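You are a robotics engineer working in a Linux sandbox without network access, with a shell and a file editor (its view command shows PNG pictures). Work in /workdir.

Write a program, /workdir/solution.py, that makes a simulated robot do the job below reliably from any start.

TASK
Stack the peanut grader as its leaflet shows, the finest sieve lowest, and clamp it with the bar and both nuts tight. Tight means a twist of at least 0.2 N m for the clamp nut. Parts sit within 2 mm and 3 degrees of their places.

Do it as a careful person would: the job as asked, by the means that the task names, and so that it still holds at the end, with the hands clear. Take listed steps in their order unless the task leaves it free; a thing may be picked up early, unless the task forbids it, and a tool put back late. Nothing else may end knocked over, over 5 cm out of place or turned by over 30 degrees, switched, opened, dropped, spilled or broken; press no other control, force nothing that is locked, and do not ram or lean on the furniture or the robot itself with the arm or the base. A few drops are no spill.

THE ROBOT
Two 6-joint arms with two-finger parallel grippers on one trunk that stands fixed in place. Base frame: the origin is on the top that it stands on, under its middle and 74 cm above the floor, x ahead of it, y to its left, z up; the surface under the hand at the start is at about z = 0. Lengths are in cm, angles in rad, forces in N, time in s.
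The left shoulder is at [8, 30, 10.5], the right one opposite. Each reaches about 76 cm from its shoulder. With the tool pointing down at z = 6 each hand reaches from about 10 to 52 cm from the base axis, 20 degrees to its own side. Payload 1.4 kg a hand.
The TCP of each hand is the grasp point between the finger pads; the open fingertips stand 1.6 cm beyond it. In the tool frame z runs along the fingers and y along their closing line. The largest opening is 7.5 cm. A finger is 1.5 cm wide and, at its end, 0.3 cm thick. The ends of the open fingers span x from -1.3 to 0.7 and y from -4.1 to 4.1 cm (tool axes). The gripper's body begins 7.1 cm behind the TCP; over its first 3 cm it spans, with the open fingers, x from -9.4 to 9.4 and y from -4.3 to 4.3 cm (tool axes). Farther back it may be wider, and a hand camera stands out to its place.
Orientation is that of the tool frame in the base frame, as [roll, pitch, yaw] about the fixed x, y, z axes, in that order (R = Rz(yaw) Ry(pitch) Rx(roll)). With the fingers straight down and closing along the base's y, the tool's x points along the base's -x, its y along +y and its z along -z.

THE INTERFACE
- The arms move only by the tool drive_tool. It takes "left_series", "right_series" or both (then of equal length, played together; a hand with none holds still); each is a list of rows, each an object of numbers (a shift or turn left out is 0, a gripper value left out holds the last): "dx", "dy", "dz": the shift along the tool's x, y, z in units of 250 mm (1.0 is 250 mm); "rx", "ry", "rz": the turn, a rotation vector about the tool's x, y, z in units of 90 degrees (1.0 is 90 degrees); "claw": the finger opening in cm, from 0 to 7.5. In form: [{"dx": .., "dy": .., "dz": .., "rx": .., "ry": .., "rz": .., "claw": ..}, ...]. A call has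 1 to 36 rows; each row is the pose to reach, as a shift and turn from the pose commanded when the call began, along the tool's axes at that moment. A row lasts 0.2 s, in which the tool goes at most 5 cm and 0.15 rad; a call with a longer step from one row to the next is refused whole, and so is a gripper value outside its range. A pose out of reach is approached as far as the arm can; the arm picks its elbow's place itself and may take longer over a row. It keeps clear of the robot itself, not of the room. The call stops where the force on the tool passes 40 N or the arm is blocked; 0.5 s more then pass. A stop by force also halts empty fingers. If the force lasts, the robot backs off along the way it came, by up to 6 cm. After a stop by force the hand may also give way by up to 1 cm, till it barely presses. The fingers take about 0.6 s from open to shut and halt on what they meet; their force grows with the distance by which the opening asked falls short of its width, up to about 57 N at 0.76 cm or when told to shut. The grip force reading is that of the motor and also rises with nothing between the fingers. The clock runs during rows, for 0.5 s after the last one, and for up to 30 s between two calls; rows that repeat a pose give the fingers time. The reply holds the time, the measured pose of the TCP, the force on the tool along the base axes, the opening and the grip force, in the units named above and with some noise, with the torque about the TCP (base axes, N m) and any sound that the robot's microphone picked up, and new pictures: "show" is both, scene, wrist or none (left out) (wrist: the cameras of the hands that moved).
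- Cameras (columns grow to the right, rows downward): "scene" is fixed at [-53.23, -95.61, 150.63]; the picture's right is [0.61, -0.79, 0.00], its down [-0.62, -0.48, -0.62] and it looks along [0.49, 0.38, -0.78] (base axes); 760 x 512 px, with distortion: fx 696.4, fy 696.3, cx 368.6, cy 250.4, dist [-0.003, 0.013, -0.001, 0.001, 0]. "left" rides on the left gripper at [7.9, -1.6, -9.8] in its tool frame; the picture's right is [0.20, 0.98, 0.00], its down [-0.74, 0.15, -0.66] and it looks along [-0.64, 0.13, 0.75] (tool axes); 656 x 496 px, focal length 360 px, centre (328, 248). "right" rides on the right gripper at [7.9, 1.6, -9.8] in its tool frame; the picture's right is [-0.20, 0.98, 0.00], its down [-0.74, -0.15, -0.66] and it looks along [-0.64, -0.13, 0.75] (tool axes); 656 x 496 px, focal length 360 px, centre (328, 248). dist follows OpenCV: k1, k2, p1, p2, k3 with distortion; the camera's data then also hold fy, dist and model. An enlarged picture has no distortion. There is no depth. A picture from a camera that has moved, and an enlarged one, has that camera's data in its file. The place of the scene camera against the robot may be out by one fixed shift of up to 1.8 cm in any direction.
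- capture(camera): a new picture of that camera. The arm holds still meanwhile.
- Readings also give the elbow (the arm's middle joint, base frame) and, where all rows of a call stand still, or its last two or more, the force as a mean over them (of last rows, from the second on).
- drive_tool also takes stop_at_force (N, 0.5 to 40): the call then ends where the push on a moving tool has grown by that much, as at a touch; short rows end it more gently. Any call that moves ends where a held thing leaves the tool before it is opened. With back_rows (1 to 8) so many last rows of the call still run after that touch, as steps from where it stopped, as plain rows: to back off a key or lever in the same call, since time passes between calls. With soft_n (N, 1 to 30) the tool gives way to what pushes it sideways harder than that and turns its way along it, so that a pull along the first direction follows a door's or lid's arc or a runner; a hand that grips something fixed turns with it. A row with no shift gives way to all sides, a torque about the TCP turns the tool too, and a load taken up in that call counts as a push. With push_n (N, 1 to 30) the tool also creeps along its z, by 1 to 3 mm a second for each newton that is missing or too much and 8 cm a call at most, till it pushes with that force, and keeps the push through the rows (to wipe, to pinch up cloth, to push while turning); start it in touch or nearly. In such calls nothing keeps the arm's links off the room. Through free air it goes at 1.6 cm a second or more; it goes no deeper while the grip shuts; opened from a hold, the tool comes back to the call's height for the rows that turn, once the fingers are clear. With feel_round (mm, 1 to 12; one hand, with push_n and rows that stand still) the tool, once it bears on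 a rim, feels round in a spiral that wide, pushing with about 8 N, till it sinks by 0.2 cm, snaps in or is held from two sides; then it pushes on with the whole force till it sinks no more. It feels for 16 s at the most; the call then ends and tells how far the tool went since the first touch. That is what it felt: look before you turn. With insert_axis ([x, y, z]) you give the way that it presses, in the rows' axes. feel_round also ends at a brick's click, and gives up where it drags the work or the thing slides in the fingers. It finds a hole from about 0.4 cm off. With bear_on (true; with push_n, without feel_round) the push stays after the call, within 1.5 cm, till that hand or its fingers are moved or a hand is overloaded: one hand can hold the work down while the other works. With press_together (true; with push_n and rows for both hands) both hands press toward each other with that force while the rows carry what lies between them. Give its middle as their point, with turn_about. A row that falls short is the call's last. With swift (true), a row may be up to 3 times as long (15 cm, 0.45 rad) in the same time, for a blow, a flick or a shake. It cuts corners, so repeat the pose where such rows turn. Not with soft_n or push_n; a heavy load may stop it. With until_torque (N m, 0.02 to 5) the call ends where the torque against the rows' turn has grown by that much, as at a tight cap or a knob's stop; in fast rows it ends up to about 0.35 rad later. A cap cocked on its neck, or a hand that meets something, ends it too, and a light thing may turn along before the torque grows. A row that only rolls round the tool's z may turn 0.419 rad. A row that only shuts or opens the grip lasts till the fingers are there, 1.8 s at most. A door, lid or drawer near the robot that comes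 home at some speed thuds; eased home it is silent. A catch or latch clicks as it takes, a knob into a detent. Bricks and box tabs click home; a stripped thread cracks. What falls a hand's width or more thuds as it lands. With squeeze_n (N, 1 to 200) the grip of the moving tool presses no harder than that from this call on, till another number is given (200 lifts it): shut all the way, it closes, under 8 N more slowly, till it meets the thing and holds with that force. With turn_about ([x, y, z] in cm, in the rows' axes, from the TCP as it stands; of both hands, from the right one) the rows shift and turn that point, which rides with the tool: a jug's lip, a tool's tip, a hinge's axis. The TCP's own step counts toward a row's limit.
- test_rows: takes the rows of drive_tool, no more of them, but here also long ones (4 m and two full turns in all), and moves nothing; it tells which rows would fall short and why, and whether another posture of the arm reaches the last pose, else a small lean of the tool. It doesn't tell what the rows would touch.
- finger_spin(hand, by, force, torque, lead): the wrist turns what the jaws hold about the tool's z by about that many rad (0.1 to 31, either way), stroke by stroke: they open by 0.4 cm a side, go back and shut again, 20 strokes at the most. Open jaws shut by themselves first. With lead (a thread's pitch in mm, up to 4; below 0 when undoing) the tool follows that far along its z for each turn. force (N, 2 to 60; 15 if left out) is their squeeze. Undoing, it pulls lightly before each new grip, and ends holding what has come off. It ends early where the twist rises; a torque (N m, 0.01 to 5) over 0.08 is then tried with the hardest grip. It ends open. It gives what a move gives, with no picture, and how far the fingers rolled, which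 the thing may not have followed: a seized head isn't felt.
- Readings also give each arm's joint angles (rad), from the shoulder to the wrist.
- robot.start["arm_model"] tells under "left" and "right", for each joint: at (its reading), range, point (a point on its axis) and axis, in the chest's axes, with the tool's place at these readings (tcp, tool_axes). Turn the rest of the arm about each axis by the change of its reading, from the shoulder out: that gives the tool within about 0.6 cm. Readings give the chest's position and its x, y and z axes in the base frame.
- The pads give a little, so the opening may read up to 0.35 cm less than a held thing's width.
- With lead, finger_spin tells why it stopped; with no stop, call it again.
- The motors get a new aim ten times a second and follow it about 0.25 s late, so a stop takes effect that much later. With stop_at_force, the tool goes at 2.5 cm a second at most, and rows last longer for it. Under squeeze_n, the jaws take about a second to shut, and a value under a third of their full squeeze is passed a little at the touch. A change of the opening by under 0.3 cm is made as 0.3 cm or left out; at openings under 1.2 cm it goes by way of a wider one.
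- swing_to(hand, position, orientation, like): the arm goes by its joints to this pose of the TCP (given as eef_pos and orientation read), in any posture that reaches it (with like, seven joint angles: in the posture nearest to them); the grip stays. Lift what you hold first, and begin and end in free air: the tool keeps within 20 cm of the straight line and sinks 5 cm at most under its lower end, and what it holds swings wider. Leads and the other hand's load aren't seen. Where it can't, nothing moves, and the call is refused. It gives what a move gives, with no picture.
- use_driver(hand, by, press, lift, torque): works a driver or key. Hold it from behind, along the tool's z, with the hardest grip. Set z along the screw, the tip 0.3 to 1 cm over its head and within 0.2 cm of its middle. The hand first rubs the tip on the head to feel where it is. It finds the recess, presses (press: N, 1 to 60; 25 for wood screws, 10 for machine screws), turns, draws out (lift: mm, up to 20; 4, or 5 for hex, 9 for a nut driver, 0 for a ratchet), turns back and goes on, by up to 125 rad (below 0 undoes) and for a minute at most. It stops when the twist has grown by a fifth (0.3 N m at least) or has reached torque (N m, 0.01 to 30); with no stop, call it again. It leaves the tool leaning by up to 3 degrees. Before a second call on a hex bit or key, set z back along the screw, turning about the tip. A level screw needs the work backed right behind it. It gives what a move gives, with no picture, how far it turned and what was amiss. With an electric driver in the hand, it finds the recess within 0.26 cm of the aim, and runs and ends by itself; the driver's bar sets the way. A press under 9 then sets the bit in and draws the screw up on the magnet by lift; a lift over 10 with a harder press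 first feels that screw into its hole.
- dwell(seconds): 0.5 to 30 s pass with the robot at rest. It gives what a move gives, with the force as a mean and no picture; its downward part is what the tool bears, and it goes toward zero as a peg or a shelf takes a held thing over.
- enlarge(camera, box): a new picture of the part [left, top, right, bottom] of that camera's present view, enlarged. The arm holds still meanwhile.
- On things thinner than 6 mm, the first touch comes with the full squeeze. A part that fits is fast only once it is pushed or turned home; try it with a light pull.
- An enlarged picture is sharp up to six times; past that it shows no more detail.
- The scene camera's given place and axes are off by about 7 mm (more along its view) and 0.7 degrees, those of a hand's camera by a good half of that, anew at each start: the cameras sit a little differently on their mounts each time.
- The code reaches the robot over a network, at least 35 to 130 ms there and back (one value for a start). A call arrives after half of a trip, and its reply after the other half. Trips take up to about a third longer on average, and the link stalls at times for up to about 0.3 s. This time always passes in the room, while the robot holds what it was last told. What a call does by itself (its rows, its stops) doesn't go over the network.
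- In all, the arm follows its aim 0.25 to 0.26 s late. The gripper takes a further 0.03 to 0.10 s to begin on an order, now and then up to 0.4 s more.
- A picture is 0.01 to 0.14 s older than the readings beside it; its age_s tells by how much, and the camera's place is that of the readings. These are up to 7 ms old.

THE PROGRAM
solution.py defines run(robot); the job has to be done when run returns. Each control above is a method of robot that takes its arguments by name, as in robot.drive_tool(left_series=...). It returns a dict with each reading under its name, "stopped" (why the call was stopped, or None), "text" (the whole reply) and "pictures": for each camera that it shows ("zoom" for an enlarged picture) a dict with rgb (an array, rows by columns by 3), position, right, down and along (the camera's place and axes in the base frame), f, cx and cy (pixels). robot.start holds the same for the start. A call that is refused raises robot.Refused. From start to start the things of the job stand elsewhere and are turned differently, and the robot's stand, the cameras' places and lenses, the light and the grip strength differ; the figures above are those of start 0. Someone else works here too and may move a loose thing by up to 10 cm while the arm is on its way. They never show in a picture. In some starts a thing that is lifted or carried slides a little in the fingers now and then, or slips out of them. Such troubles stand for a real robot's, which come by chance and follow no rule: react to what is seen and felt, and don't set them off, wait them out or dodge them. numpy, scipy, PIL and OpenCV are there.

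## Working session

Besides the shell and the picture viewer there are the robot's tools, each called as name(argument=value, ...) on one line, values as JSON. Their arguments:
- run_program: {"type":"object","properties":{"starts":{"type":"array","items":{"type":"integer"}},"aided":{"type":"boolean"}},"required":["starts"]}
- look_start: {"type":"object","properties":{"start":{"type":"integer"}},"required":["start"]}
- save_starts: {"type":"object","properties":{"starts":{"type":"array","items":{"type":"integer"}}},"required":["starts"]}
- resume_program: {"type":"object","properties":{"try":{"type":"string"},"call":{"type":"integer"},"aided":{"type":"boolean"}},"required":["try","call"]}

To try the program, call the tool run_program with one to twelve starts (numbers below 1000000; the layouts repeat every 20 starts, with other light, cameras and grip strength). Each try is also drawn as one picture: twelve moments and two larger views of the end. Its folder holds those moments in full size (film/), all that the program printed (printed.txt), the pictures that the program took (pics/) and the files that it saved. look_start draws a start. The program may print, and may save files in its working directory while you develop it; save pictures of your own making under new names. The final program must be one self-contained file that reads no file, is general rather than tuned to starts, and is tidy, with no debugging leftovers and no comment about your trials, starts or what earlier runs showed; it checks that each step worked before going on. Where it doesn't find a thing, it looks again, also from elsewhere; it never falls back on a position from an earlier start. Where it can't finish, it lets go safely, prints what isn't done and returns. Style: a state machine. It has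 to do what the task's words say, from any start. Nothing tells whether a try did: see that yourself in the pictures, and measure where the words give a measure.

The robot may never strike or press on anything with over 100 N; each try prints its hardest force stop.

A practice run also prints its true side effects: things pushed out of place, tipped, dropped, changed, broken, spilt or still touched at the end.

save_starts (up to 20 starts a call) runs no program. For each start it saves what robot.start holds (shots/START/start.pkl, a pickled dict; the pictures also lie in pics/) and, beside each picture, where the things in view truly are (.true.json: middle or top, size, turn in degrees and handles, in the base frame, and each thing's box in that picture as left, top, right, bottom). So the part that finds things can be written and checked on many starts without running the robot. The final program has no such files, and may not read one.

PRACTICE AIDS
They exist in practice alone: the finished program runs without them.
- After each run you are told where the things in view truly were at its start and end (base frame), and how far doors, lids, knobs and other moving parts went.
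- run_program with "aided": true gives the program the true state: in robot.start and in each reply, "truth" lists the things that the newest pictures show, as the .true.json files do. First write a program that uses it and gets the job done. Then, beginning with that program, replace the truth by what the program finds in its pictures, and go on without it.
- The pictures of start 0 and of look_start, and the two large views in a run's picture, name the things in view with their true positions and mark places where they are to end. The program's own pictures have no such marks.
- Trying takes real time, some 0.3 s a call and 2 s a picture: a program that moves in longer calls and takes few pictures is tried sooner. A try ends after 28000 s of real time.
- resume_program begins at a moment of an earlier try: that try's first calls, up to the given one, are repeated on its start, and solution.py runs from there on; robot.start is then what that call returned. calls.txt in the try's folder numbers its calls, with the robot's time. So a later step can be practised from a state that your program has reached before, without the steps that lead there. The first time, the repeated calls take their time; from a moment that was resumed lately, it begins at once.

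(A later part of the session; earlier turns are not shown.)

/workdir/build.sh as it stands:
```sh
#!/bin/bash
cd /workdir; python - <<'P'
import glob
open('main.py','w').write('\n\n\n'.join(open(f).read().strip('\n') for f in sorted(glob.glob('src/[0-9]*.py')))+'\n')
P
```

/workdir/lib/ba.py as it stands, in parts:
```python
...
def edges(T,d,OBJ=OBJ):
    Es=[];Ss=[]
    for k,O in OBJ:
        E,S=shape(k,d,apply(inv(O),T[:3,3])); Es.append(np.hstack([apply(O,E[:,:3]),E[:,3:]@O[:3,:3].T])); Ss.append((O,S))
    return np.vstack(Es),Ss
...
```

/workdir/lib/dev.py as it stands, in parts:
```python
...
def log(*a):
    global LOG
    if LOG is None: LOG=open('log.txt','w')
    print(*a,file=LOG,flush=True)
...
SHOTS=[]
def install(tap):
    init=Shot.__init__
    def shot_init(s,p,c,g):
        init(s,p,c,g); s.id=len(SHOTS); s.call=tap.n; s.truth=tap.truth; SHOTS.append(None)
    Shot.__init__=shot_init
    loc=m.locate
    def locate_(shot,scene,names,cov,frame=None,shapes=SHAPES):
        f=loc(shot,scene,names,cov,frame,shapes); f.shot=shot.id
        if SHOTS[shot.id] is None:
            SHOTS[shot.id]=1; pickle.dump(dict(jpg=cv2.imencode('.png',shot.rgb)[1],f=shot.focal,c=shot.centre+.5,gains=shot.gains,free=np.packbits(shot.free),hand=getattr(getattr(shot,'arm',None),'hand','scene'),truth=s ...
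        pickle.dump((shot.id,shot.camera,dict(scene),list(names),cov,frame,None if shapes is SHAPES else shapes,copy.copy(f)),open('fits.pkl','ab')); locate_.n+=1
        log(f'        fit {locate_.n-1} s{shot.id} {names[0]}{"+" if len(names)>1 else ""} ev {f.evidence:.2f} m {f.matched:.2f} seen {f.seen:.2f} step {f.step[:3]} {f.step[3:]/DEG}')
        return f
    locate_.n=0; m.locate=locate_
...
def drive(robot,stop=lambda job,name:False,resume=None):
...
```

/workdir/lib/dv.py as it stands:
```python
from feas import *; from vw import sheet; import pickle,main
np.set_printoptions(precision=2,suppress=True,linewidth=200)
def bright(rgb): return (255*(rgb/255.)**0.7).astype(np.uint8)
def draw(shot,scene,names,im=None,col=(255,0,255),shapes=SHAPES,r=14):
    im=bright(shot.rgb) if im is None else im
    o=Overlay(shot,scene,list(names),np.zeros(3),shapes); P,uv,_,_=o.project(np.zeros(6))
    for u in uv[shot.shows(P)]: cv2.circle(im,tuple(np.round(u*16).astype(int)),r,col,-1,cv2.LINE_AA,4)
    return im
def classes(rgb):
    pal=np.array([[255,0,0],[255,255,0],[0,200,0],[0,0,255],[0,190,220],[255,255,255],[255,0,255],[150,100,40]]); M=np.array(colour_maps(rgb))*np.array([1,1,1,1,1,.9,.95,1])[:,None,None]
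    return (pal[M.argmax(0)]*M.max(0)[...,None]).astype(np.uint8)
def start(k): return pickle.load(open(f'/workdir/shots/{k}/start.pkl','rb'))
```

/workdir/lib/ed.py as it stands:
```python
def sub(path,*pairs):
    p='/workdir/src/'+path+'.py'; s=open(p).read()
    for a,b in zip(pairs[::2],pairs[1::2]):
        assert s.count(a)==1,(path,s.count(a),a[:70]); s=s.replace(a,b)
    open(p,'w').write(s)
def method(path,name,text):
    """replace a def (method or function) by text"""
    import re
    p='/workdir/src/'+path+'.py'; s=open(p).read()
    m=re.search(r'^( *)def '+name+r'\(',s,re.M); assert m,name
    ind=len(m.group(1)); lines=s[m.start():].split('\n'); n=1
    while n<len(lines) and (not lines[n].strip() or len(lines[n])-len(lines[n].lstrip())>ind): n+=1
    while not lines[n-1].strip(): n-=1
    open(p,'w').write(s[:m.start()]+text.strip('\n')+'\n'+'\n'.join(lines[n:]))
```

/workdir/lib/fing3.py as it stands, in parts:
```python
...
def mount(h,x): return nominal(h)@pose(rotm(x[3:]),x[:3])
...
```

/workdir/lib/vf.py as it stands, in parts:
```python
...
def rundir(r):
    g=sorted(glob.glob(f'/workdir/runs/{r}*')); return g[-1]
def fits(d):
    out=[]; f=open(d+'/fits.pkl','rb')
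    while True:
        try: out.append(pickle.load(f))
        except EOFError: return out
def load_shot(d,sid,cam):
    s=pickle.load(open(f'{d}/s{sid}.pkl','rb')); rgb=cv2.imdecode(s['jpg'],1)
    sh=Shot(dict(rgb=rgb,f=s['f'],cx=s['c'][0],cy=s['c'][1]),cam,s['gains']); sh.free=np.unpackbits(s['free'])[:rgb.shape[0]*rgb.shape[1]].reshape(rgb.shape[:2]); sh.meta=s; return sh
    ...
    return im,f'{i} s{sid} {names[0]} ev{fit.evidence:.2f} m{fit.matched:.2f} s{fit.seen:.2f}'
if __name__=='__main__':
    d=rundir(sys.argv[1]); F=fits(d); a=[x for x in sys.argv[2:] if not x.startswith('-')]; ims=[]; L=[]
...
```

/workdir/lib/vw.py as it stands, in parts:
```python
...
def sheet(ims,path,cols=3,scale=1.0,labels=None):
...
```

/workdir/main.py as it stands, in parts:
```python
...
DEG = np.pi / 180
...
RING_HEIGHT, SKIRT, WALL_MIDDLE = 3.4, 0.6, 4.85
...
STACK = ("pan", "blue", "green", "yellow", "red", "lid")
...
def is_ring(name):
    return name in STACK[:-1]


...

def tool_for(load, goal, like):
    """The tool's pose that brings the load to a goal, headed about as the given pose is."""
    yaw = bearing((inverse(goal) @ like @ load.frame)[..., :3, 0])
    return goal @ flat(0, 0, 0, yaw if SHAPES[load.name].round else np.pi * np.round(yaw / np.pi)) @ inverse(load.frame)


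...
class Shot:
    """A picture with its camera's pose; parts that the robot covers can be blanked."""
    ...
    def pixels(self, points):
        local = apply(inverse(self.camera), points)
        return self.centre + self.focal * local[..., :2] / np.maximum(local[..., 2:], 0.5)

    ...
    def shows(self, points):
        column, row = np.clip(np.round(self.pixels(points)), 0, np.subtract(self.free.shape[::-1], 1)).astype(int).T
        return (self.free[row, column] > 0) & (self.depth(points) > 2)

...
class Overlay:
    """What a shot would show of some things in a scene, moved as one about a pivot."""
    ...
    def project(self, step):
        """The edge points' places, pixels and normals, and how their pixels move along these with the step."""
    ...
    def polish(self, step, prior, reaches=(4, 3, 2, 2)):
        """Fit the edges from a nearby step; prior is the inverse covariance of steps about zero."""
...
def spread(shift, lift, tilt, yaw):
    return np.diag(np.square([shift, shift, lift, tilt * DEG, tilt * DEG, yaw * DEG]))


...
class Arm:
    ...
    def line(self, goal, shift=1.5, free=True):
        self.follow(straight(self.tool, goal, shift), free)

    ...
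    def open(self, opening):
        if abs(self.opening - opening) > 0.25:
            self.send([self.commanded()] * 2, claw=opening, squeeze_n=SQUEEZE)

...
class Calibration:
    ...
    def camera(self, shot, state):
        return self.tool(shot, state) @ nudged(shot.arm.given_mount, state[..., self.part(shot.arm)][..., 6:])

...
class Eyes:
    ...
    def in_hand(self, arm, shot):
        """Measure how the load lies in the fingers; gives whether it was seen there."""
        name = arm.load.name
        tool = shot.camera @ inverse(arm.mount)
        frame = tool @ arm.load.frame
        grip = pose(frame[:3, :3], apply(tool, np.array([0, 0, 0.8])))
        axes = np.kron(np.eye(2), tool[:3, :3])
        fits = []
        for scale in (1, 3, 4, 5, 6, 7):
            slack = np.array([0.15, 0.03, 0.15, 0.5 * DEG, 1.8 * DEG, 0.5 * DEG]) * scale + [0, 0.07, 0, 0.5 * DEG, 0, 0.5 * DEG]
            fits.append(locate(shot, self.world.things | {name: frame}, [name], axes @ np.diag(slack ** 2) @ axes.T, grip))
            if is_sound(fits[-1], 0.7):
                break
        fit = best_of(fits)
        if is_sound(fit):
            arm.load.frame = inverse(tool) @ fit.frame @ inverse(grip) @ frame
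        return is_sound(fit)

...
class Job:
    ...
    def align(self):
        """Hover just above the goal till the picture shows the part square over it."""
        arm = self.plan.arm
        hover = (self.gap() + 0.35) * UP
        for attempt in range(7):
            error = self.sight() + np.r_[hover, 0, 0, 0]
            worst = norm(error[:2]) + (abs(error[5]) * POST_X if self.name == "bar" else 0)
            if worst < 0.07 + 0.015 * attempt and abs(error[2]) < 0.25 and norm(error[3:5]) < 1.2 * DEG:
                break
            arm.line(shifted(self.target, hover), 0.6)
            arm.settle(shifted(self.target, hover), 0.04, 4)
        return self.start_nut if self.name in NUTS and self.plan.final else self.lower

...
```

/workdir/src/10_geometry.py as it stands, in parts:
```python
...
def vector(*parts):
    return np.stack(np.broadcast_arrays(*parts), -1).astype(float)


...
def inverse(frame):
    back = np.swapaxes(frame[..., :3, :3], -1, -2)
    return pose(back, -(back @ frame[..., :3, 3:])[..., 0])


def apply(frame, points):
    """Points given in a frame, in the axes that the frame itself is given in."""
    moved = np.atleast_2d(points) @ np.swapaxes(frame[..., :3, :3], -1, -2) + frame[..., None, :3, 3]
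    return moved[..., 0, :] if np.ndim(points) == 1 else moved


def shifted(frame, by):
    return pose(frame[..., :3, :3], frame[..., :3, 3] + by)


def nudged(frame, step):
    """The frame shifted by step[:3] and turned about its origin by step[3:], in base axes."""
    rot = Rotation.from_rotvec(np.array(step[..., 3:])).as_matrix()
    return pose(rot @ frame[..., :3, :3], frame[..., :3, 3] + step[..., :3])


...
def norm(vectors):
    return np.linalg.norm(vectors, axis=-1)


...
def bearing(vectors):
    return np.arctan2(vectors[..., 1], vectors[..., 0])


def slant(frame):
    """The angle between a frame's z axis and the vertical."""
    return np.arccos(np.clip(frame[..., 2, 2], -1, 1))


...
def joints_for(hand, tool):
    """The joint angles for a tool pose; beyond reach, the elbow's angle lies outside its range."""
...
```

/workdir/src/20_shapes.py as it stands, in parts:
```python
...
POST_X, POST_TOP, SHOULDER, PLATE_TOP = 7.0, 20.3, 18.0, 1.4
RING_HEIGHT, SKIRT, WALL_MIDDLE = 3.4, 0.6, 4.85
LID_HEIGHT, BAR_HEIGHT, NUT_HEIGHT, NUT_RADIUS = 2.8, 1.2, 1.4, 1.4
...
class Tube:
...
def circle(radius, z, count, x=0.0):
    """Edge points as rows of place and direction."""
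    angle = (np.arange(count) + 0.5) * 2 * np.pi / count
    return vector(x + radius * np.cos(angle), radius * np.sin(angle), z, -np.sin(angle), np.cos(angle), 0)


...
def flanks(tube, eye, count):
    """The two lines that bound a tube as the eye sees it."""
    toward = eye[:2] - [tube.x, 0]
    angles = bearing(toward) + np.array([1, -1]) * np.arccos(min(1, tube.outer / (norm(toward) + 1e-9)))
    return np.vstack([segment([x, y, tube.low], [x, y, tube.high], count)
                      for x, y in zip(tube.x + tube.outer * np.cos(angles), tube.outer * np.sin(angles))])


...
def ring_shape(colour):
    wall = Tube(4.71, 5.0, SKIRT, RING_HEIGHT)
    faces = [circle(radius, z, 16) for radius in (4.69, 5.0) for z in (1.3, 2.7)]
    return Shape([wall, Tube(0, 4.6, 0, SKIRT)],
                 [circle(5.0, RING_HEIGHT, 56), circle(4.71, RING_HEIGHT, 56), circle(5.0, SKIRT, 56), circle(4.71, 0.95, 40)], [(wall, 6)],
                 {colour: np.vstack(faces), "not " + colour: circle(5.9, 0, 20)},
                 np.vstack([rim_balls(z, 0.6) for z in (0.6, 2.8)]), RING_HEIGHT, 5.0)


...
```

```bash
cd /workdir; grep -A300 "^reach" runs/016_start4/log.txt | grep -v "fit .* \(blue\|green\|yellow\|red\|lid\|bar\|nut\) " | cut -c1-170 | head -75
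```

```text
reach pan [34] t=70 cpu=19
    plan pan right lean 40 side 1.0 pick 20 place 70 final True goal [37.32  0.08  2.6 ]
        fit 350 s17 pan ev 1.07 m 0.76 seen 0.95 step [-0.31  0.22  0.16] [-1.24  0.43  0.  ]
        fit 351 s17 pan ev 1.08 m 0.77 seen 0.95 step [-0.31  0.21 -0.17] [-0.27  0.52  0.  ]
        fit 352 s17 pan ev 1.08 m 0.77 seen 0.95 step [-0.31  0.21  0.08] [-0.18 11.78  0.  ]
        fit 353 s17 pan ev 1.08 m 0.77 seen 0.95 step [-0.01  0.    0.  ] [-0.01  0.05 -0.  ]
grasp pan [37] t=88 cpu=20
        fit 362 s18 pan ev 1.00 m 0.72 seen 0.96 step [ 0.03 -0.06 -0.01] [ 0.15  0.19 -0.  ]
        fit 363 s18 pan ev 1.02 m 0.74 seen 0.96 step [ 0.03 -0.06 -0.17] [-0.2   0.51  0.  ]
        fit 364 s18 pan ev 1.02 m 0.75 seen 0.96 step [ 0.04 -0.07  0.08] [-0.13 11.79  0.  ]
    shut [42] 0.34
        fit 365 s19 pan ev 1.20 m 0.88 seen 0.72 step [-0.21 -0.13  0.02] [ 0.9  -1.96 -0.92]
carry pan [44] t=98 cpu=21
        fit 366 s20 pan ev 0.97 m 0.78 seen 0.73 step [-0.    0.02 -0.05] [-0.08 -0.32  0.07]
        fit 367 s20 stand ev 0.11 m 0.88 seen 0.07 step [ 0.11 -0.04  0.27] [ 0.65 -0.28 -0.28]
    sight [46] [11.98  0.37 -2.15] [ 0.62 -0.33 -0.35] load [ 1.51 -4.9   2.47] F [-4.5, -4.7, -3.1] TRUE [  0.5  -12.4    3.45] tilt 0
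align pan [47] t=105 cpu=21
        fit 368 s21 pan ev 0.66 m 0.80 seen 0.73 step [ 0.03  0.   -0.01] [0.04 0.03 0.05]
        fit 369 s21 stand ev 0.40 m 0.70 seen 0.23 step [ 0.15 -0.15  0.26] [ 0.04 -0.06  0.27]
    sight [48] [ 0.42 -0.04 -1.22] [ 0.39 -0.5  -0.13] load [ 1.5  -4.93  2.52] F [-5.3, -4.1, -4.4] TRUE [ 0.1  -0.7   2.75] tilt 0
        fit 370 s22 pan ev 0.74 m 0.77 seen 0.73 step [ 0.06  0.03 -0.03] [ 0.09 -0.17  0.2 ]
        fit 371 s22 stand ev 0.41 m 0.73 seen 0.23 step [ 0.07 -0.13  0.18] [-0.12  0.1  -0.43]
    sight [54] [-0.1   0.12 -0.65] [ 0.17 -0.06  0.15] load [ 1.44 -4.98  2.6 ] F [-4.2, -2.9, -2.3] TRUE [ 0.3  -0.3   2.25] tilt 0
        fit 372 s23 pan ev 0.73 m 0.79 seen 0.74 step [ 0.02  0.   -0.01] [-0.01 -0.03  0.05]
        fit 373 s23 stand ev 0.39 m 0.64 seen 0.23 step [-0.12  0.22  0.11] [-0.06 -0.06 -0.3 ]
    sight [60] [-0.01  0.4  -0.8 ] [ 0.48 -0.55 -0.21] load [ 1.44 -5.    2.61] F [0.4, -0.4, -5.2] TRUE [ 0.4  -0.4   2.35] tilt 0
        fit 374 s24 pan ev 0.74 m 0.81 seen 0.74 step [ 0.05  0.01 -0.01] [ 0.07 -0.06  0.1 ]
        fit 375 s24 stand ev 0.40 m 0.70 seen 0.23 step [-0.11 -0.    0.13] [-0.07 -0.05 -0.58]
    sight [66] [ 0.18  0.04 -0.47] [ 0.27 -0.39 -0.19] load [ 1.41 -5.05  2.64] F [-0.7, 0.5, -3.4] TRUE [ 0.3  -0.7   2.05] tilt 0
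        fit 376 s25 pan ev 0.77 m 0.85 seen 0.74 step [ 0.06  0.02 -0.01] [ 0.07 -0.01  0.14]
        fit 377 s25 stand ev 0.41 m 0.70 seen 0.23 step [ 0.03 -0.21  0.06] [-0.31  0.07 -0.7 ]
    sight [72] [ 0.24  0.13 -0.67] [ 0.24 -0.45  0.03] load [ 1.37 -5.1   2.69] F [-4.0, -3.5, -2.8] TRUE [ 0.4  -0.8   2.35] tilt 0
        fit 378 s26 pan ev 0.75 m 0.79 seen 0.74 step [-0.04 -0.01  0.  ] [ 0.03 -0.03 -0.07]
        fit 379 s26 stand ev 0.38 m 0.63 seen 0.23 step [ 0.16 -0.14  0.1 ] [-0.09 -0.12 -0.24]
    sight [78] [ 0.18  0.04 -0.94] [ 0.16 -0.2   0.02] load [ 1.39 -5.07  2.67] F [-3.6, -3.4, -2.4] TRUE [ 0.3  -0.6   2.55] tilt 0
        fit 380 s27 pan ev 0.73 m 0.81 seen 0.74 step [ 0.03  0.01 -0.01] [ 0.02 -0.03  0.07]
        fit 381 s27 stand ev 0.39 m 0.71 seen 0.23 step [ 0.04 -0.16  0.16] [-0.13 -0.12 -0.34]
    sight [84] [-0.1  -0.07 -0.82] [-0.03 -0.01 -0.09] load [ 1.37 -5.1   2.7 ] F [2.0, 1.6, -2.4] TRUE [ 0.2  -0.4   2.45] tilt 0
lower pan [84] t=146 cpu=23
        fit 382 s28 pan ev 0.71 m 0.82 seen 0.73 step [ 0.02  0.   -0.  ] [ 0.01 -0.22  0.04]
        fit 383 s28 stand ev 0.44 m 0.73 seen 0.25 step [-0.01 -0.19  0.  ] [-0.26  0.06 -0.12]
    sight [86] [-0.25 -0.2  -0.38] [-0.69  0.91 -0.06] load [ 1.34 -5.13  2.7 ] F [0.4, -0.4, 7.5] TRUE [ 0.2  -0.4   2.05] tilt 0
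align pan [87] t=150 cpu=23
        fit 384 s29 pan ev 0.70 m 0.80 seen 0.74 step [ 0.03  0.   -0.  ] [0.07 0.07 0.04]
        fit 385 s29 stand ev 0.44 m 0.73 seen 0.23 step [-0.03 -0.09  0.12] [-0.17  0.13 -0.53]
    sight [88] [-0.15  0.01 -0.44] [-0.3   0.42 -0.14] load [ 1.33 -5.15  2.72] F [-0.1, 0.6, -5.3] TRUE [ 0.3  -0.5   2.05] tilt 0
        fit 386 s30 pan ev 0.71 m 0.81 seen 0.75 step [ 0.02  0.01 -0.02] [0.07 0.   0.07]
        fit 387 s30 stand ev 0.39 m 0.80 seen 0.23 step [-0.   -0.04  0.15] [-0.13 -0.04 -0.47]
    sight [94] [-0.07  0.1  -0.82] [ 0.05 -0.25  0.08] load [ 1.32 -5.17  2.75] F [0.2, 1.1, -3.9] TRUE [ 0.4  -0.6   2.55] tilt 0
        fit 388 s31 pan ev 0.68 m 0.81 seen 0.75 step [ 0.01  0.   -0.  ] [ 0.05 -0.02  0.02]
        fit 389 s31 stand ev 0.39 m 0.69 seen 0.23 step [-0.1   0.08  0.09] [-0.06  0.05 -0.2 ]
    sight [100] [-0.06  0.11 -0.95] [-0.03 -0.07 -0.13] load [ 1.31 -5.18  2.76] F [-1.1, -1.5, -3.9] TRUE [ 0.4  -0.6   2.55] tilt 0
        fit 390 s32 pan ev 0.74 m 0.82 seen 0.74 step [-0.02 -0.   -0.  ] [-0.03 -0.03 -0.03]
        fit 391 s32 stand ev 0.40 m 0.70 seen 0.24 step [-0.06 -0.08  0.11] [-0.31 -0.1  -0.25]
    sight [105] [ 0.04 -0.11 -0.92] [-0.09 -0.04 -0.01] load [ 1.32 -5.17  2.76] F [-1.3, -1.1, -2.5] TRUE [ 0.3  -0.7   2.65] tilt 0
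        fit 392 s33 pan ev 0.72 m 0.84 seen 0.75 step [ 0.02  0.   -0.  ] [ 0.11 -0.01  0.05]
        fit 393 s33 stand ev 0.38 m 0.72 seen 0.23 step [ 0.07 -0.11  0.12] [-0.12 -0.25 -0.33]
    sight [111] [ 0.07 -0.03 -0.95] [ 0.1  -0.31  0.02] load [ 1.3  -5.19  2.77] F [-3.2, -1.4, -3.1] TRUE [ 0.3  -0.7   2.65] tilt 0
lower pan [111] t=176 cpu=24
        fit 394 s34 pan ev 0.71 m 0.82 seen 0.74 step [-0.04 -0.01  0.  ] [-0.07 -0.04 -0.1 ]
        fit 395 s34 stand ev 0.47 m 0.73 seen 0.24 step [ 0.02 -0.1  -0.06] [-0.22  0.04 -0.49]
    sight [113] [-0.19 -0.24 -0.36] [-0.44  0.73  0.14] load [ 1.33 -5.16  2.75] F [-0.9, 0.8, 6.8] TRUE [ 0.1  -0.5   1.95] tilt 0
align pan [114] t=181 cpu=24
        fit 396 s35 pan ev 0.69 m 0.77 seen 0.75 step [ 0.   -0.02  0.05] [ 0.01  0.36 -0.07]
        fit 397 s35 stand ev 0.37 m 0.74 seen 0.25 step [0.   0.   0.07] [-0.19  0.14  0.02]
    sight [115] [-0.18 -0.25 -1.12] [-0.12  0.13 -0.1 ] load [ 1.34 -5.15  2.71] F [-1.9, -0.8, -5.4] TRUE [-0.   -0.4   2.75] tilt 0
        fit 398 s36 pan ev 0.72 m 0.81 seen 0.74 step [-0.01  0.    0.03] [ 0.1   0.23 -0.01]
        fit 399 s36 stand ev 0.38 m 0.75 seen 0.24 step [-0.09  0.03  0.09] [-0.16  0.02 -0.04]
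    sight [121] [-0.   -0.06 -1.18] [-0.25  0.01 -0.14] load [ 1.33 -5.13  2.7 ] F [2.5, 2.1, -3.5] TRUE [ 0.2  -0.6   2.85] tilt 0
lower pan [121] t=189 cpu=24
        fit 400 s37 pan ev 0.71 m 0.81 seen 0.74 step [-0.01  0.02 -0.07] [-0.03 -0.57  0.04]
        fit 401 s37 stand ev 0.46 m 0.72 seen 0.23 step [-0.11 -0.02 -0.05] [-0.29  0.12 -0.16]
    sight [123] [-0.18 -0.23 -0.39] [-0.74  1.02 -0.15] load [ 1.33 -5.14  2.73] F [-0.6, -0.7, 7.0] TRUE [ 0.1  -0.5   2.05] tilt 0
align pan [124] t=193 cpu=25
        fit 402 s38 pan ev 0.80 m 0.83 seen 0.74 step [ 0.03  0.01 -0.02] [ 0.   -0.11  0.06]
```

```bash
cd /workdir; cat > /tmp/a.py <<'E'
import sys; sys.path.insert(0,'/workdir/lib')
from vf import *
d=rundir('016'); F=fits(d); ims=[]
for i in (392,):
    sh=load_shot(d,F[i][0],F[i][1]); sc=F[i+1][2]|{'stand':F[i+1][7].frame}; K=2
    im=cv2.resize(bright(sh.rgb),None,fx=K,fy=K,interpolation=cv2.INTER_CUBIC)
    for n,col in (('pan',(255,0,255)),('stand',(255,255,0))):
        P,uv,_,_=Overlay(sh,sc,[n],np.zeros(3)).project(np.zeros(6))
        for u in uv[sh.shows(P)]: cv2.circle(im,tuple(np.round((u+.5)*K-.5).astype(int)),2,col,-1)
    ims.append(im); print(sh.focal,sh.centre, np.sqrt(np.diag(F[i][7].covariance)), np.sqrt(np.diag(F[i+1][7].covariance)))
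sheet(ims,'/workdir/view/a.png',1,1)
E
python /tmp/a.py; python - <<'E'
import pickle
for k in (0,4,5,9):
    s=pickle.load(open(f'/workdir/shots/{k}/start.pkl','rb'))
    print({h:{a:b for a,b in p.items() if a not in('rgb','position','right','down','along','truth')} for h,p in s['pictures'].items()})
E
```

```text
360.1 [327.5 247.5] [0.05 0.07 0.03 0.   0.   0.02] [0.03 0.03 0.03 0.   0.01 0.  ]
{'scene': {'f': 696.4, 'cx': 368.6, 'cy': 250.4, 'fy': 696.3, 'dist': array([-0.003,  0.013, -0.001,  0.001,  0.   ]), 'model': 'radial', 'age_s': 0.018}, 'right': {'f': 360.1, 'cx': 328.0, 'cy': 248.0, 'age_s': 0.038}, 'left': {'f': 360.1, 'cx': 328.0, 'cy': 248.0, 'age_s': 0.026}}
{'scene': {'f': 696.4, 'cx': 368.6, 'cy': 250.4, 'fy': 696.3, 'dist': array([-0.003,  0.013, -0.001,  0.001,  0.   ]), 'model': 'radial', 'age_s': 0.036}, 'right': {'f': 360.1, 'cx': 328.0, 'cy': 248.0, 'age_s': 0.041}, 'left': {'f': 360.1, 'cx': 328.0, 'cy': 248.0, 'age_s': 0.04}}
{'scene': {'f': 523.2, 'cx': 368.6, 'cy': 250.4, 'fy': 523.1, 'dist': array([-0.003,  0.013, -0.001,  0.001,  0.   ]), 'model': 'radial', 'age_s': 0.037}, 'right': {'f': 360.1, 'cx': 328.0, 'cy': 248.0, 'age_s': 0.023}, 'left': {'f': 360.1, 'cx': 328.0, 'cy': 248.0, 'age_s': 0.022}}
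{'scene': {'f': 333.9, 'cx': 368.6, 'cy': 250.4, 'fy': 333.8, 'dist': array([-0.003,  0.013, -0.001,  0.001,  0.   ]), 'model': 'radial', 'age_s': 0.045}, 'right': {'f': 360.1, 'cx': 328.0, 'cy': 248.0, 'age_s': 0.036}, 'left': {'f': 360.1, 'cx': 328.0, 'cy': 248.0, 'age_s': 0.038}}
```

View /workdir/view/a.png

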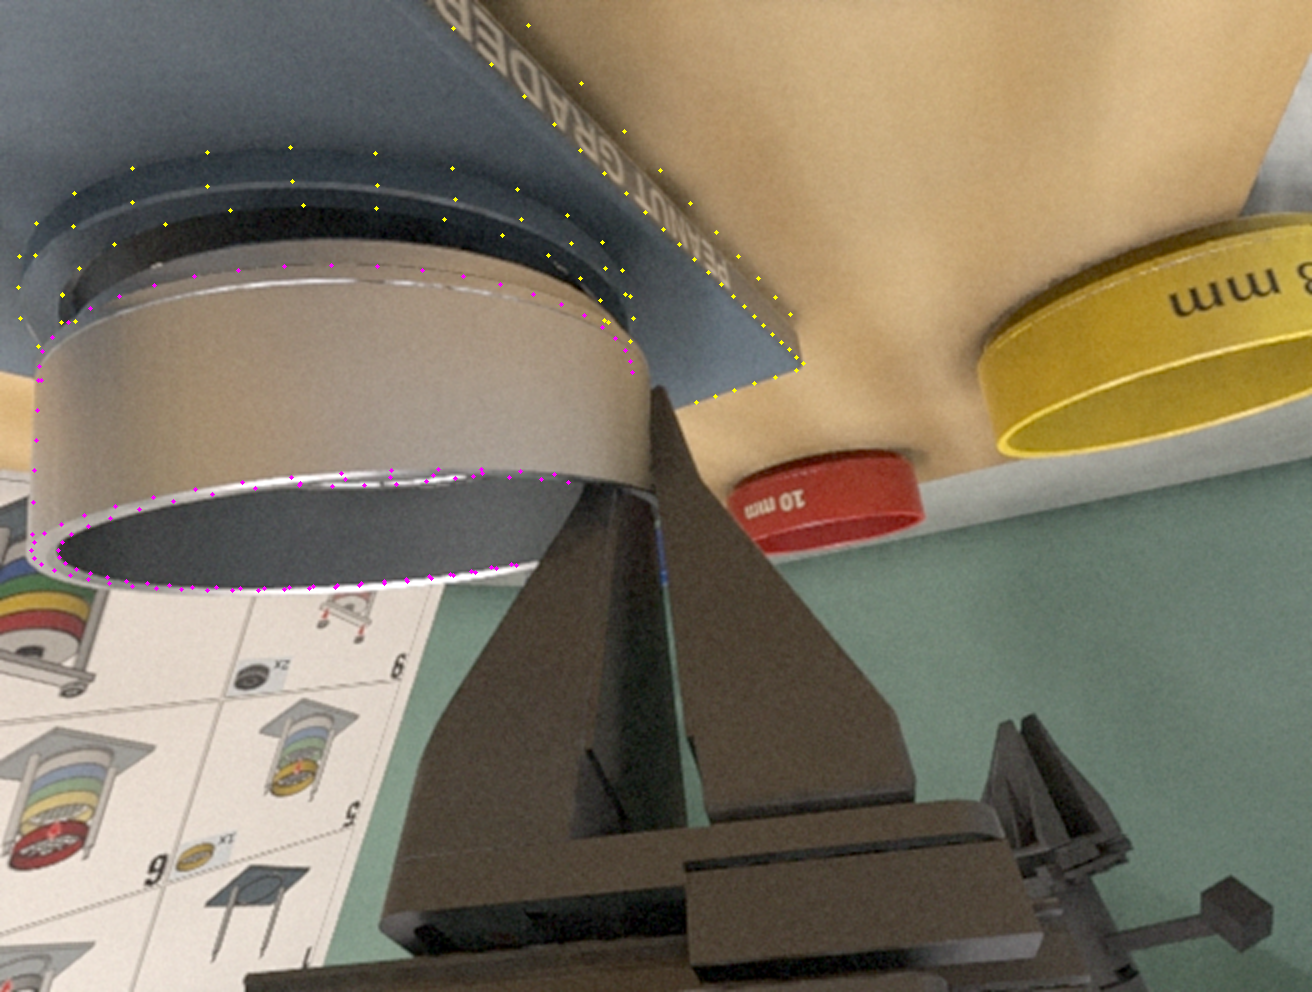

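```bash
cd /workdir; cat > /tmp/a.py <<'E'
import sys; sys.path.insert(0,'/workdir/lib')
from vf import *
def unwrap(sh,fr,r,zs,half=75,n=360):
    a0=bearing(apply(inverse(fr),sh.camera[:3,3])); a=a0+np.linspace(-half,half,n)*DEG if r>0 else a0+np.pi+np.linspace(-half,half,n)*DEG
    A,Z=np.meshgrid(a,zs); P=vector(abs(r)*np.cos(A),abs(r)*np.sin(A),Z); uv=sh.pixels(apply(fr,P.reshape(-1,3))).reshape(*A.shape,2).astype(np.float32)
    return cv2.remap(bright(sh.rgb),uv,None,cv2.INTER_CUBIC)
def rim_shape():
    s=ring_shape('steel'); s.edges=s.edges[:2]; s.edges=[circle(5,3.4,120),circle(4.71,3.4,120)]; s.outlines=[(Tube(4.71,5,1.1,3.3),24)]; return s
if __name__=='__main__':
  ims=[]
  for run,i in (('016',351),('016',363),('014',354)):
    d=rundir(run); F=fits(d); sh=load_shot(d,F[i][0],F[i][1]); fr=F[i][7].frame
    for k in range(3):
        f=Overlay(sh,{'pan':fr},['pan'],fr[:3,3],{'pan':rim_shape()}).polish(np.zeros(6),np.linalg.inv(spread(1,1,2,.01))); fr=nudged(fr,f.step)
    print(fr[:3,3],slant(fr)/DEG,f.matched,F[i][7].frame[:3,3],np.sqrt(np.diag(f.covariance)))
    zs=np.arange(3.7,-.5,-.01)
    for r in (5,4.6,-4.71):
        im=unwrap(sh,fr,r,zs)
        for z in np.arange(0,3.5,.2): y=int(round((3.7-z)/.01)); cv2.line(im,(0,y),(12,y),(255,0,0),1); cv2.line(im,(175,y),(185,y),(255,0,0),1); cv2.putText(im,f'{z:.1f}',(14,y+4),0,.35,(255,0,0))
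        ims.append(im)
  sheet(ims,'/workdir/view/a.png',3,1)
E
cp /tmp/a.py lib/unwrap.py; python /tmp/a.py
```

```text
[ 20.95 -17.3    1.05] 0.7032995404142276 0.7758747063892608 [ 21.   -17.32   1.03] [0.04 0.02 0.02 0.   0.   0.  ]
[ 20.99 -17.37   1.02] 0.9205987361442654 0.8216181387325626 [ 21.04 -17.38   1.03] [0.03 0.02 0.02 0.   0.   0.  ]
[ 21.02 -17.56   1.04] 0.9297562839070169 0.8114861690513574 [ 21.06 -17.57   1.03] [0.03 0.01 0.02 0.   0.   0.  ]
```

View /workdir/view/a.png

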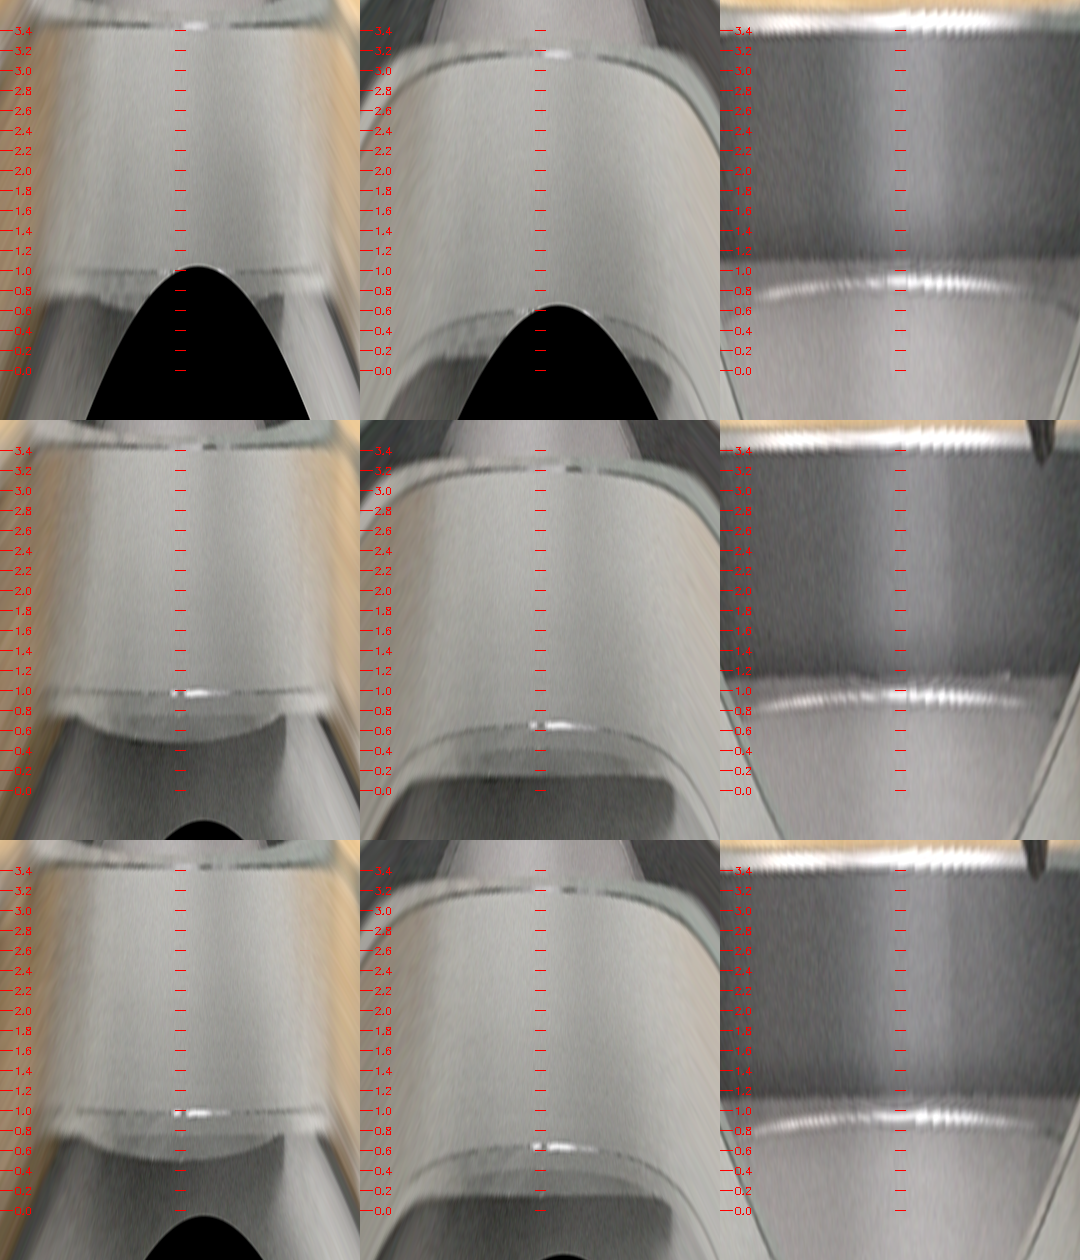

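```bash
cd /workdir; cat > solution.py <<'E'
import pickle
def run(robot):
    out=[robot.capture(camera='right')['pictures']['right']]
    for box in ([0,100,219,266],[0,210,110,293],[0,130,110,213],[120,95,230,178],[270,150,380,233]):
        out.append(robot.enlarge(camera='right',box=box)['pictures']['zoom'])
    pickle.dump(out,open('z.pkl','wb'))
E
```

```text
(no output)
```

resume_program(try="016_start4", call=44)

```text
start 4: the program ran to its end; ended at 99 s after 6 calls; force stops 0; side effects: grader pan is still touched; picture: runs/017_start4/film.png
truly, at the start (base frame, cm): grader stand middle [37.0, 0.0, 11.4], turned -90.0 degrees; catch pan middle [20.8, -17.5, 2.9], turned 94.0 degrees; blue sieve middle [51.4, 30.0, 2.9], turned -151.0 degrees; green sieve middle [49.5, -29.6, 2.9], turned -153.0 degrees; yellow sieve middle [21.8, 16.5, 2.9], turned 165.0 degrees; red sieve middle [36.0, 28.2, 2.9], turned -167.0 degrees; grader lid middle [26.7, -35.6, 2.6], turned 82.0 degrees; clamp bar middle [19.8, -4.2, 1.8], turned -43.0 degrees; clamp nut middle [21.9, 30.2, 1.9], turned 135.0 degrees; clamp nut middle [46.2, -16.4, 1.9], turned 38.0 degrees; peanut grader board middle [37.0, 0.0, 0.6], turned -90.0 degrees; peanut grader leaflet middle [64.2, 0.0, 13.3], turned -90.0 degrees
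truly, at the end (base frame, cm): grader stand middle [37.0, 0.0, 11.4], turned -90.0 degrees; catch pan middle [20.5, -17.3, 6.1], turned 91.0 degrees; blue sieve middle [51.4, 30.0, 2.9], turned -151.0 degrees; green sieve middle [49.5, -29.6, 2.9], turned -153.0 degrees; yellow sieve middle [21.8, 16.5, 2.9], turned 165.0 degrees; red sieve middle [36.0, 28.2, 2.9], turned -167.0 degrees; grader lid middle [26.7, -35.6, 2.6], turned 82.0 degrees; clamp bar middle [19.8, -4.2, 1.8], turned -43.0 degrees; clamp nut middle [21.9, 30.2, 1.9], turned 135.0 degrees; clamp nut middle [46.2, -16.4, 1.9], turned 38.0 degrees; peanut grader board middle [37.0, 0.0, 0.6], turned -90.0 degrees
```

```bash
cd /workdir; cat > /tmp/a.py <<'E'
import sys; sys.path.insert(0,'/workdir/lib')
from vf import *
Z=pickle.load(open('/workdir/runs/017_start4/z.pkl','rb'))
sheet([z['rgb'] for z in Z],'/workdir/view/a.png',2,1); print([(z['f'],z['cx'],z['cy']) for z in Z])
E
python /tmp/a.py
```

```text
[(360.1, 328.0, 248.0), (1076.1, 980.0, 442.2), (2147.7, 1956.1, 227.1), (2147.7, 1956.1, 704.2), (2147.7, 1240.4, 912.9), (2147.7, 345.9, 584.9)]
```

View /workdir/view/a.png

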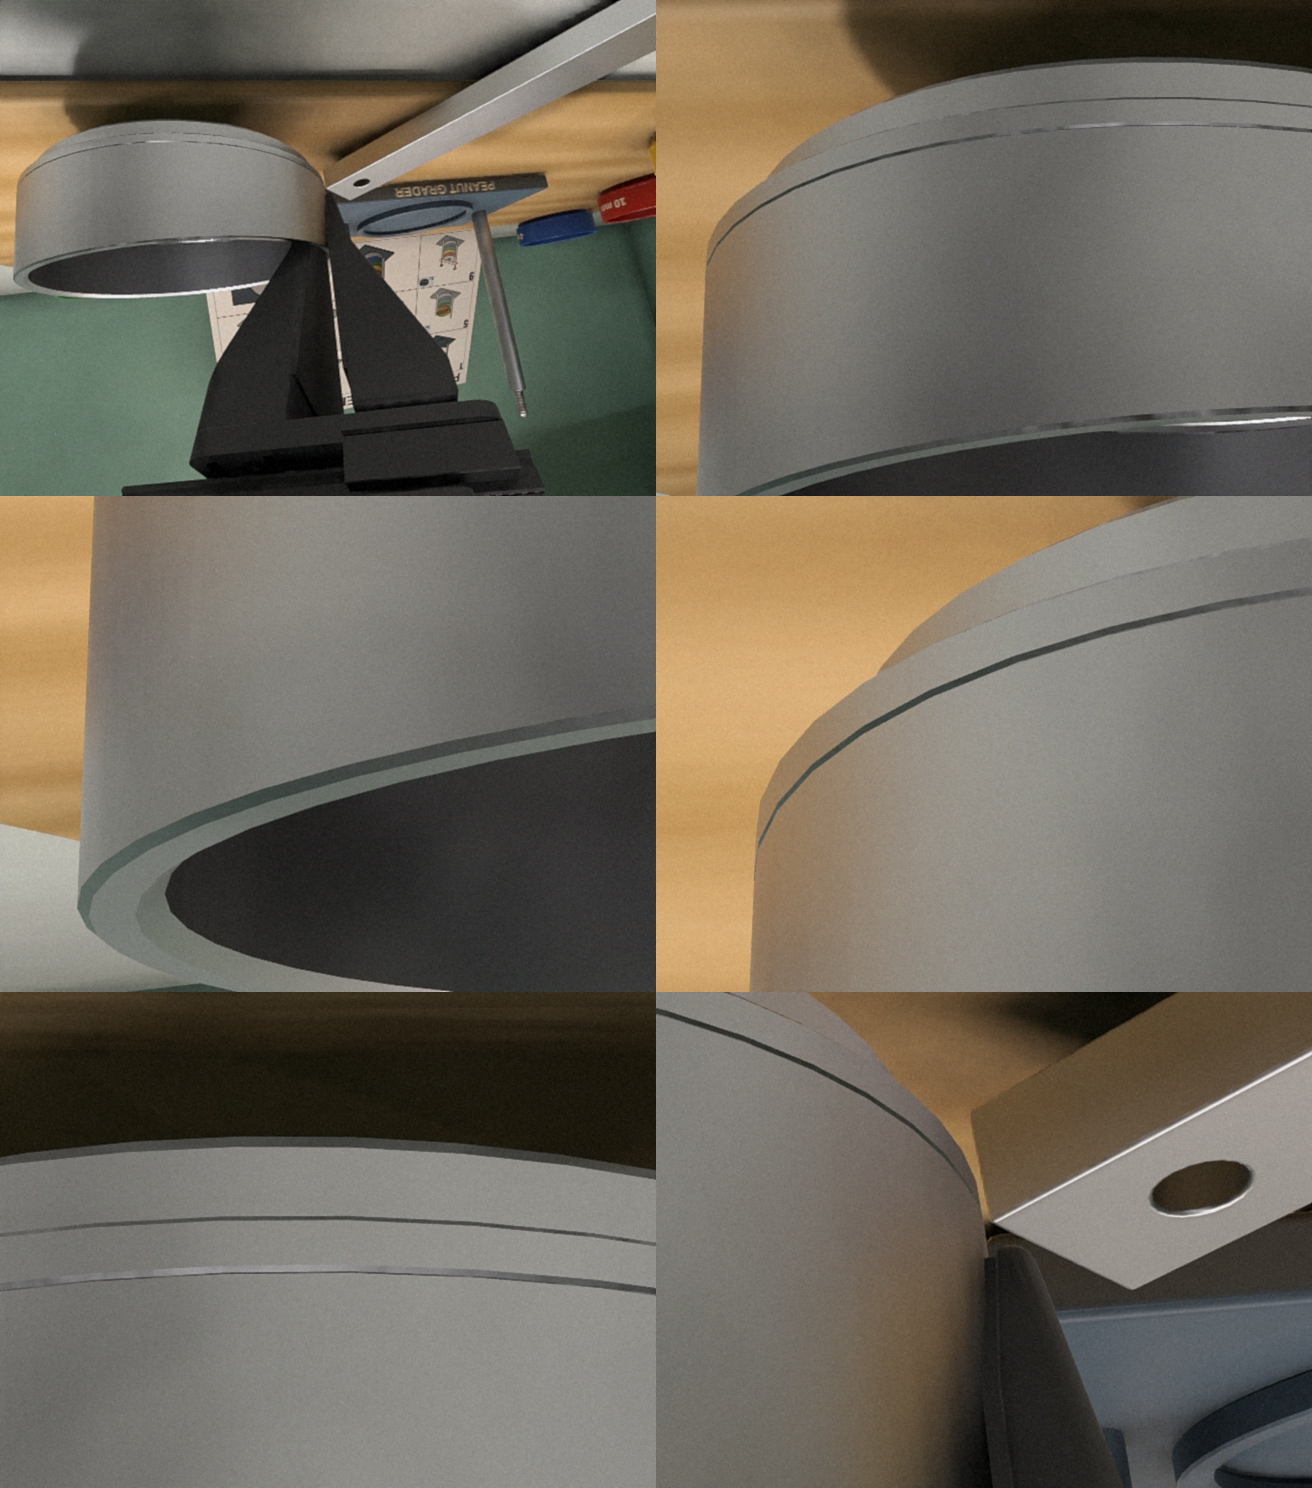

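```bash
cd /workdir; cat > /tmp/a.py <<'E'
import sys; sys.path.insert(0,'/workdir/lib')
from vf import *
from scipy.optimize import least_squares
Z=pickle.load(open('/workdir/runs/017_start4/z.pkl','rb'))
d=rundir('016'); F=fits(d); cam=F[365][1]; fr=F[365][7].frame@inverse(F[365][5])@F[365][2]['pan']
S=[Shot(z,cam,np.ones(3)) for z in Z]
# hand-picked points in sheet coordinates: picture index -> origin
def px(i,*pts): return [(i,np.array([x-656*(i%2),y-496*(i//2)],float)) for x,y in pts]
C={'wall_top':px(2,(100,866),(200,815),(400,752),(655,705))+px(1,(800,469),(1000,430),(1200,410),(1300,406)),
   'inner':px(2,(165,890),(180,920),(225,948),(300,968),(455,991)),
   'seam':px(3,(780,803),(870,728),(1020,659),(1150,622),(1310,591))+px(4,(0,1286),(320,1269),(655,1292))+px(5,(660,1012),(800,1072),(920,1145),(970,1195)),
   'flange':px(3,(775,778),(815,722),(875,678))+px(4,(0,1237),(320,1220),(655,1245))+px(5,(900,1078),(965,1160)),
   'skirt':px(3,(920,623),(1000,566),(1130,508))+px(4,(0,1172),(320,1146),(655,1178))+px(5,(870,1045),(830,1008)),
   'bottom':px(4,(0,1163),(320,1136),(655,1168))}
FL=px(2,(94,500),(86,700),(78,890))+px(3,(757,850),(750,985))+px(5,(981,1215),(985,1250))
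def res(x,show=False):
    T=nudged(fr,np.r_[x[:5],0]); P=dict(wall_top=(5,3.36),inner=x[5:7],seam=(5,x[7]),flange=(5,x[8]),skirt=x[9:11],bottom=(x[9]-x[11],x[10]-x[11])); out=[]
    for k,pts in C.items():
        W=apply(T,circle(*P[k],6000)[:,:3]); r=[]
        for i,u in pts:
            uv=S[i].pixels(W); j=norm(uv-u).argmin(); t=uv[(j+1)%6000]-uv[j]; r.append((t[0]*(u-uv[j])[1]-t[1]*(u-uv[j])[0])/norm(t))
        out+=r
        if show: print(k,np.round(P[k],3),np.array(r))
    L=apply(T,flanks(Tube(0,5,0,3.4),apply(inverse(T),cam[:3,3]),2)[:,:3]); r=[]
    for i,u in FL:
        uv=S[i].pixels(L); r.append(min((((b-a)[0]*(u-a)[1]-(b-a)[1]*(u-a)[0])/norm(b-a) for a,b in (uv[:2],uv[2:])),key=abs))
    if show: print('flanks',np.array(r),T[:3,3]-fr[:3,3],slant(T)/DEG)
    return np.array(out+r)
x=least_squares(res,np.r_[np.zeros(5),4.7,3.3,.9,.65,4.6,.1,.1],loss='soft_l1',f_scale=2).x; res(x,True)
T=nudged(fr,np.r_[x[:5],0]); Sn=pickle.load(open(d+'/snap33.pkl','rb')); given=Sn['arms']['right']['given_mount']; mount=nudged(given,Sn['state'][18:24]); print('in tool',(mount@inverse(cam)@T)[:3,2:].T,(mount@inverse(cam)@fr)[:3,2:].T)
E
python /tmp/a.py
```

```text
wall_top [5.   3.36] [ 0.61 -2.59  0.74 -0.25  2.45  0.36 -0.12 -0.57]
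inner [4.7  3.28] [-0.16 -0.14  1.67 -0.52 -0.8 ]
seam [5.   0.91] [ 2.32 -0.2   0.21 -0.29  0.03  1.37  0.03 -0.32  1.31 -7.93 -7.13 -0.09]
flange [5.   0.69] [-2.99  0.27 -0.84 -0.34 -0.27  0.75  6.21  0.18]
skirt [4.67 0.13] [-1.84  1.3   5.25 -7.55 -0.26  0.42  0.28  0.39]
bottom [4.54 0.  ] [-6.48  0.3   2.31]
flanks [ 0.84  0.16 -0.09 -0.64  0.5  -0.48  0.85] [-0.1   0.04  0.13] 2.6983176953118346
in tool [[-0.6   0.01 -0.8 ]
 [ 1.5  -4.82  2.3 ]] [[-0.61 -0.   -0.79]
 [ 1.52 -4.9   2.45]]
```

```bash
cd /workdir; PYTHONPATH=lib python - <<'E'
from ed import *
sub('20_shapes',"RING_HEIGHT, SKIRT, WALL_MIDDLE = 3.4, 0.6, 4.85","RING_HEIGHT, SKIRT, WALL_MIDDLE = 3.4, 0.65, 4.85",
"[circle(5.0, RING_HEIGHT, 56), circle(4.71, RING_HEIGHT, 56), circle(5.0, SKIRT, 56), circle(4.71, 0.95, 40)], [(wall, 6)],",
"[circle(4.98, 3.38, 56), circle(4.72, 3.31, 56), circle(5.0, 0.68, 32), circle(4.6, 0.1, 48), circle(4.7, 1.0, 32)],\n                 [(wall, 10)],")
sub('40_plans','''def tool_for(''','''def clamped(load):
    """The load's pose nearest to the one noted that the shut fingers allow: square between them, and centred."""
    frame = load.frame
    for axis in (2, 0) if load.name == "bar" else (2,):
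        along = frame[:3, axis]
        frame = nudged(frame, np.r_[0, 0, 0, np.cross(along, along * [1, 0, 1] / norm(along * [1, 0, 1]))])
    return shifted(frame, [0, np.sign(frame[1, 3]) * WALL_MIDDLE * is_ring(load.name) - frame[1, 3], 0])


def tool_for(''')
sub('70_eyes',"        frame = tool @ arm.load.frame\n","        frame = tool @ clamped(arm.load)\n",
"slack = np.array([0.15, 0.03, 0.15, 0.5 * DEG, 1.8 * DEG, 0.5 * DEG]) * scale + [0, 0.07, 0, 0.5 * DEG, 0, 0.5 * DEG]",
"slack = np.array([0.15, 0.02, 0.15, 0.4 * DEG, 1.8 * DEG, 0.4 * DEG]) * scale + [0, 0.02, 0, 0.4 * DEG, 0, 0.4 * DEG]")
sub('80_job',"if worst < 0.07 + 0.015 * attempt and","if worst < (0.11 if self.name in STACK else 0.07) + 0.015 * attempt and")
sub('../lib/dev',"joints=getattr(shot,'joints',None))","joints=getattr(shot,'joints',None),extra=extra(shot))","def install(tap):\n","""def extra(shot):
    a=getattr(shot,'arm',None)
    return a and dict(command=None if a.command is None else joints_for(a.hand,a.command),reply={k:v for k,v in a.reply.items() if k.startswith(a.hand)},mount=a.mount,given=a.given_mount,offsets=a.offsets,load=a.load and (a.load.name,a.load.frame))
def install(tap):
""")
E
cat > solution.py <<'E'
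import sys; sys.path.insert(0,'/workdir/lib')
from dev import *
def run(robot):
    drive(robot,lambda job,nm: sum(job.setbacks.values())>4)
E
./build.sh; python -c "import main"
cat > lib/lg.sh <<'E'
#!/bin/bash
# lg.sh RUN : the log without fit lines
grep -v "^        fit" /workdir/runs/$1*/log.txt | cut -c1-${W:-165}
E
chmod +x lib/lg.sh
```

```text
(no output)
```

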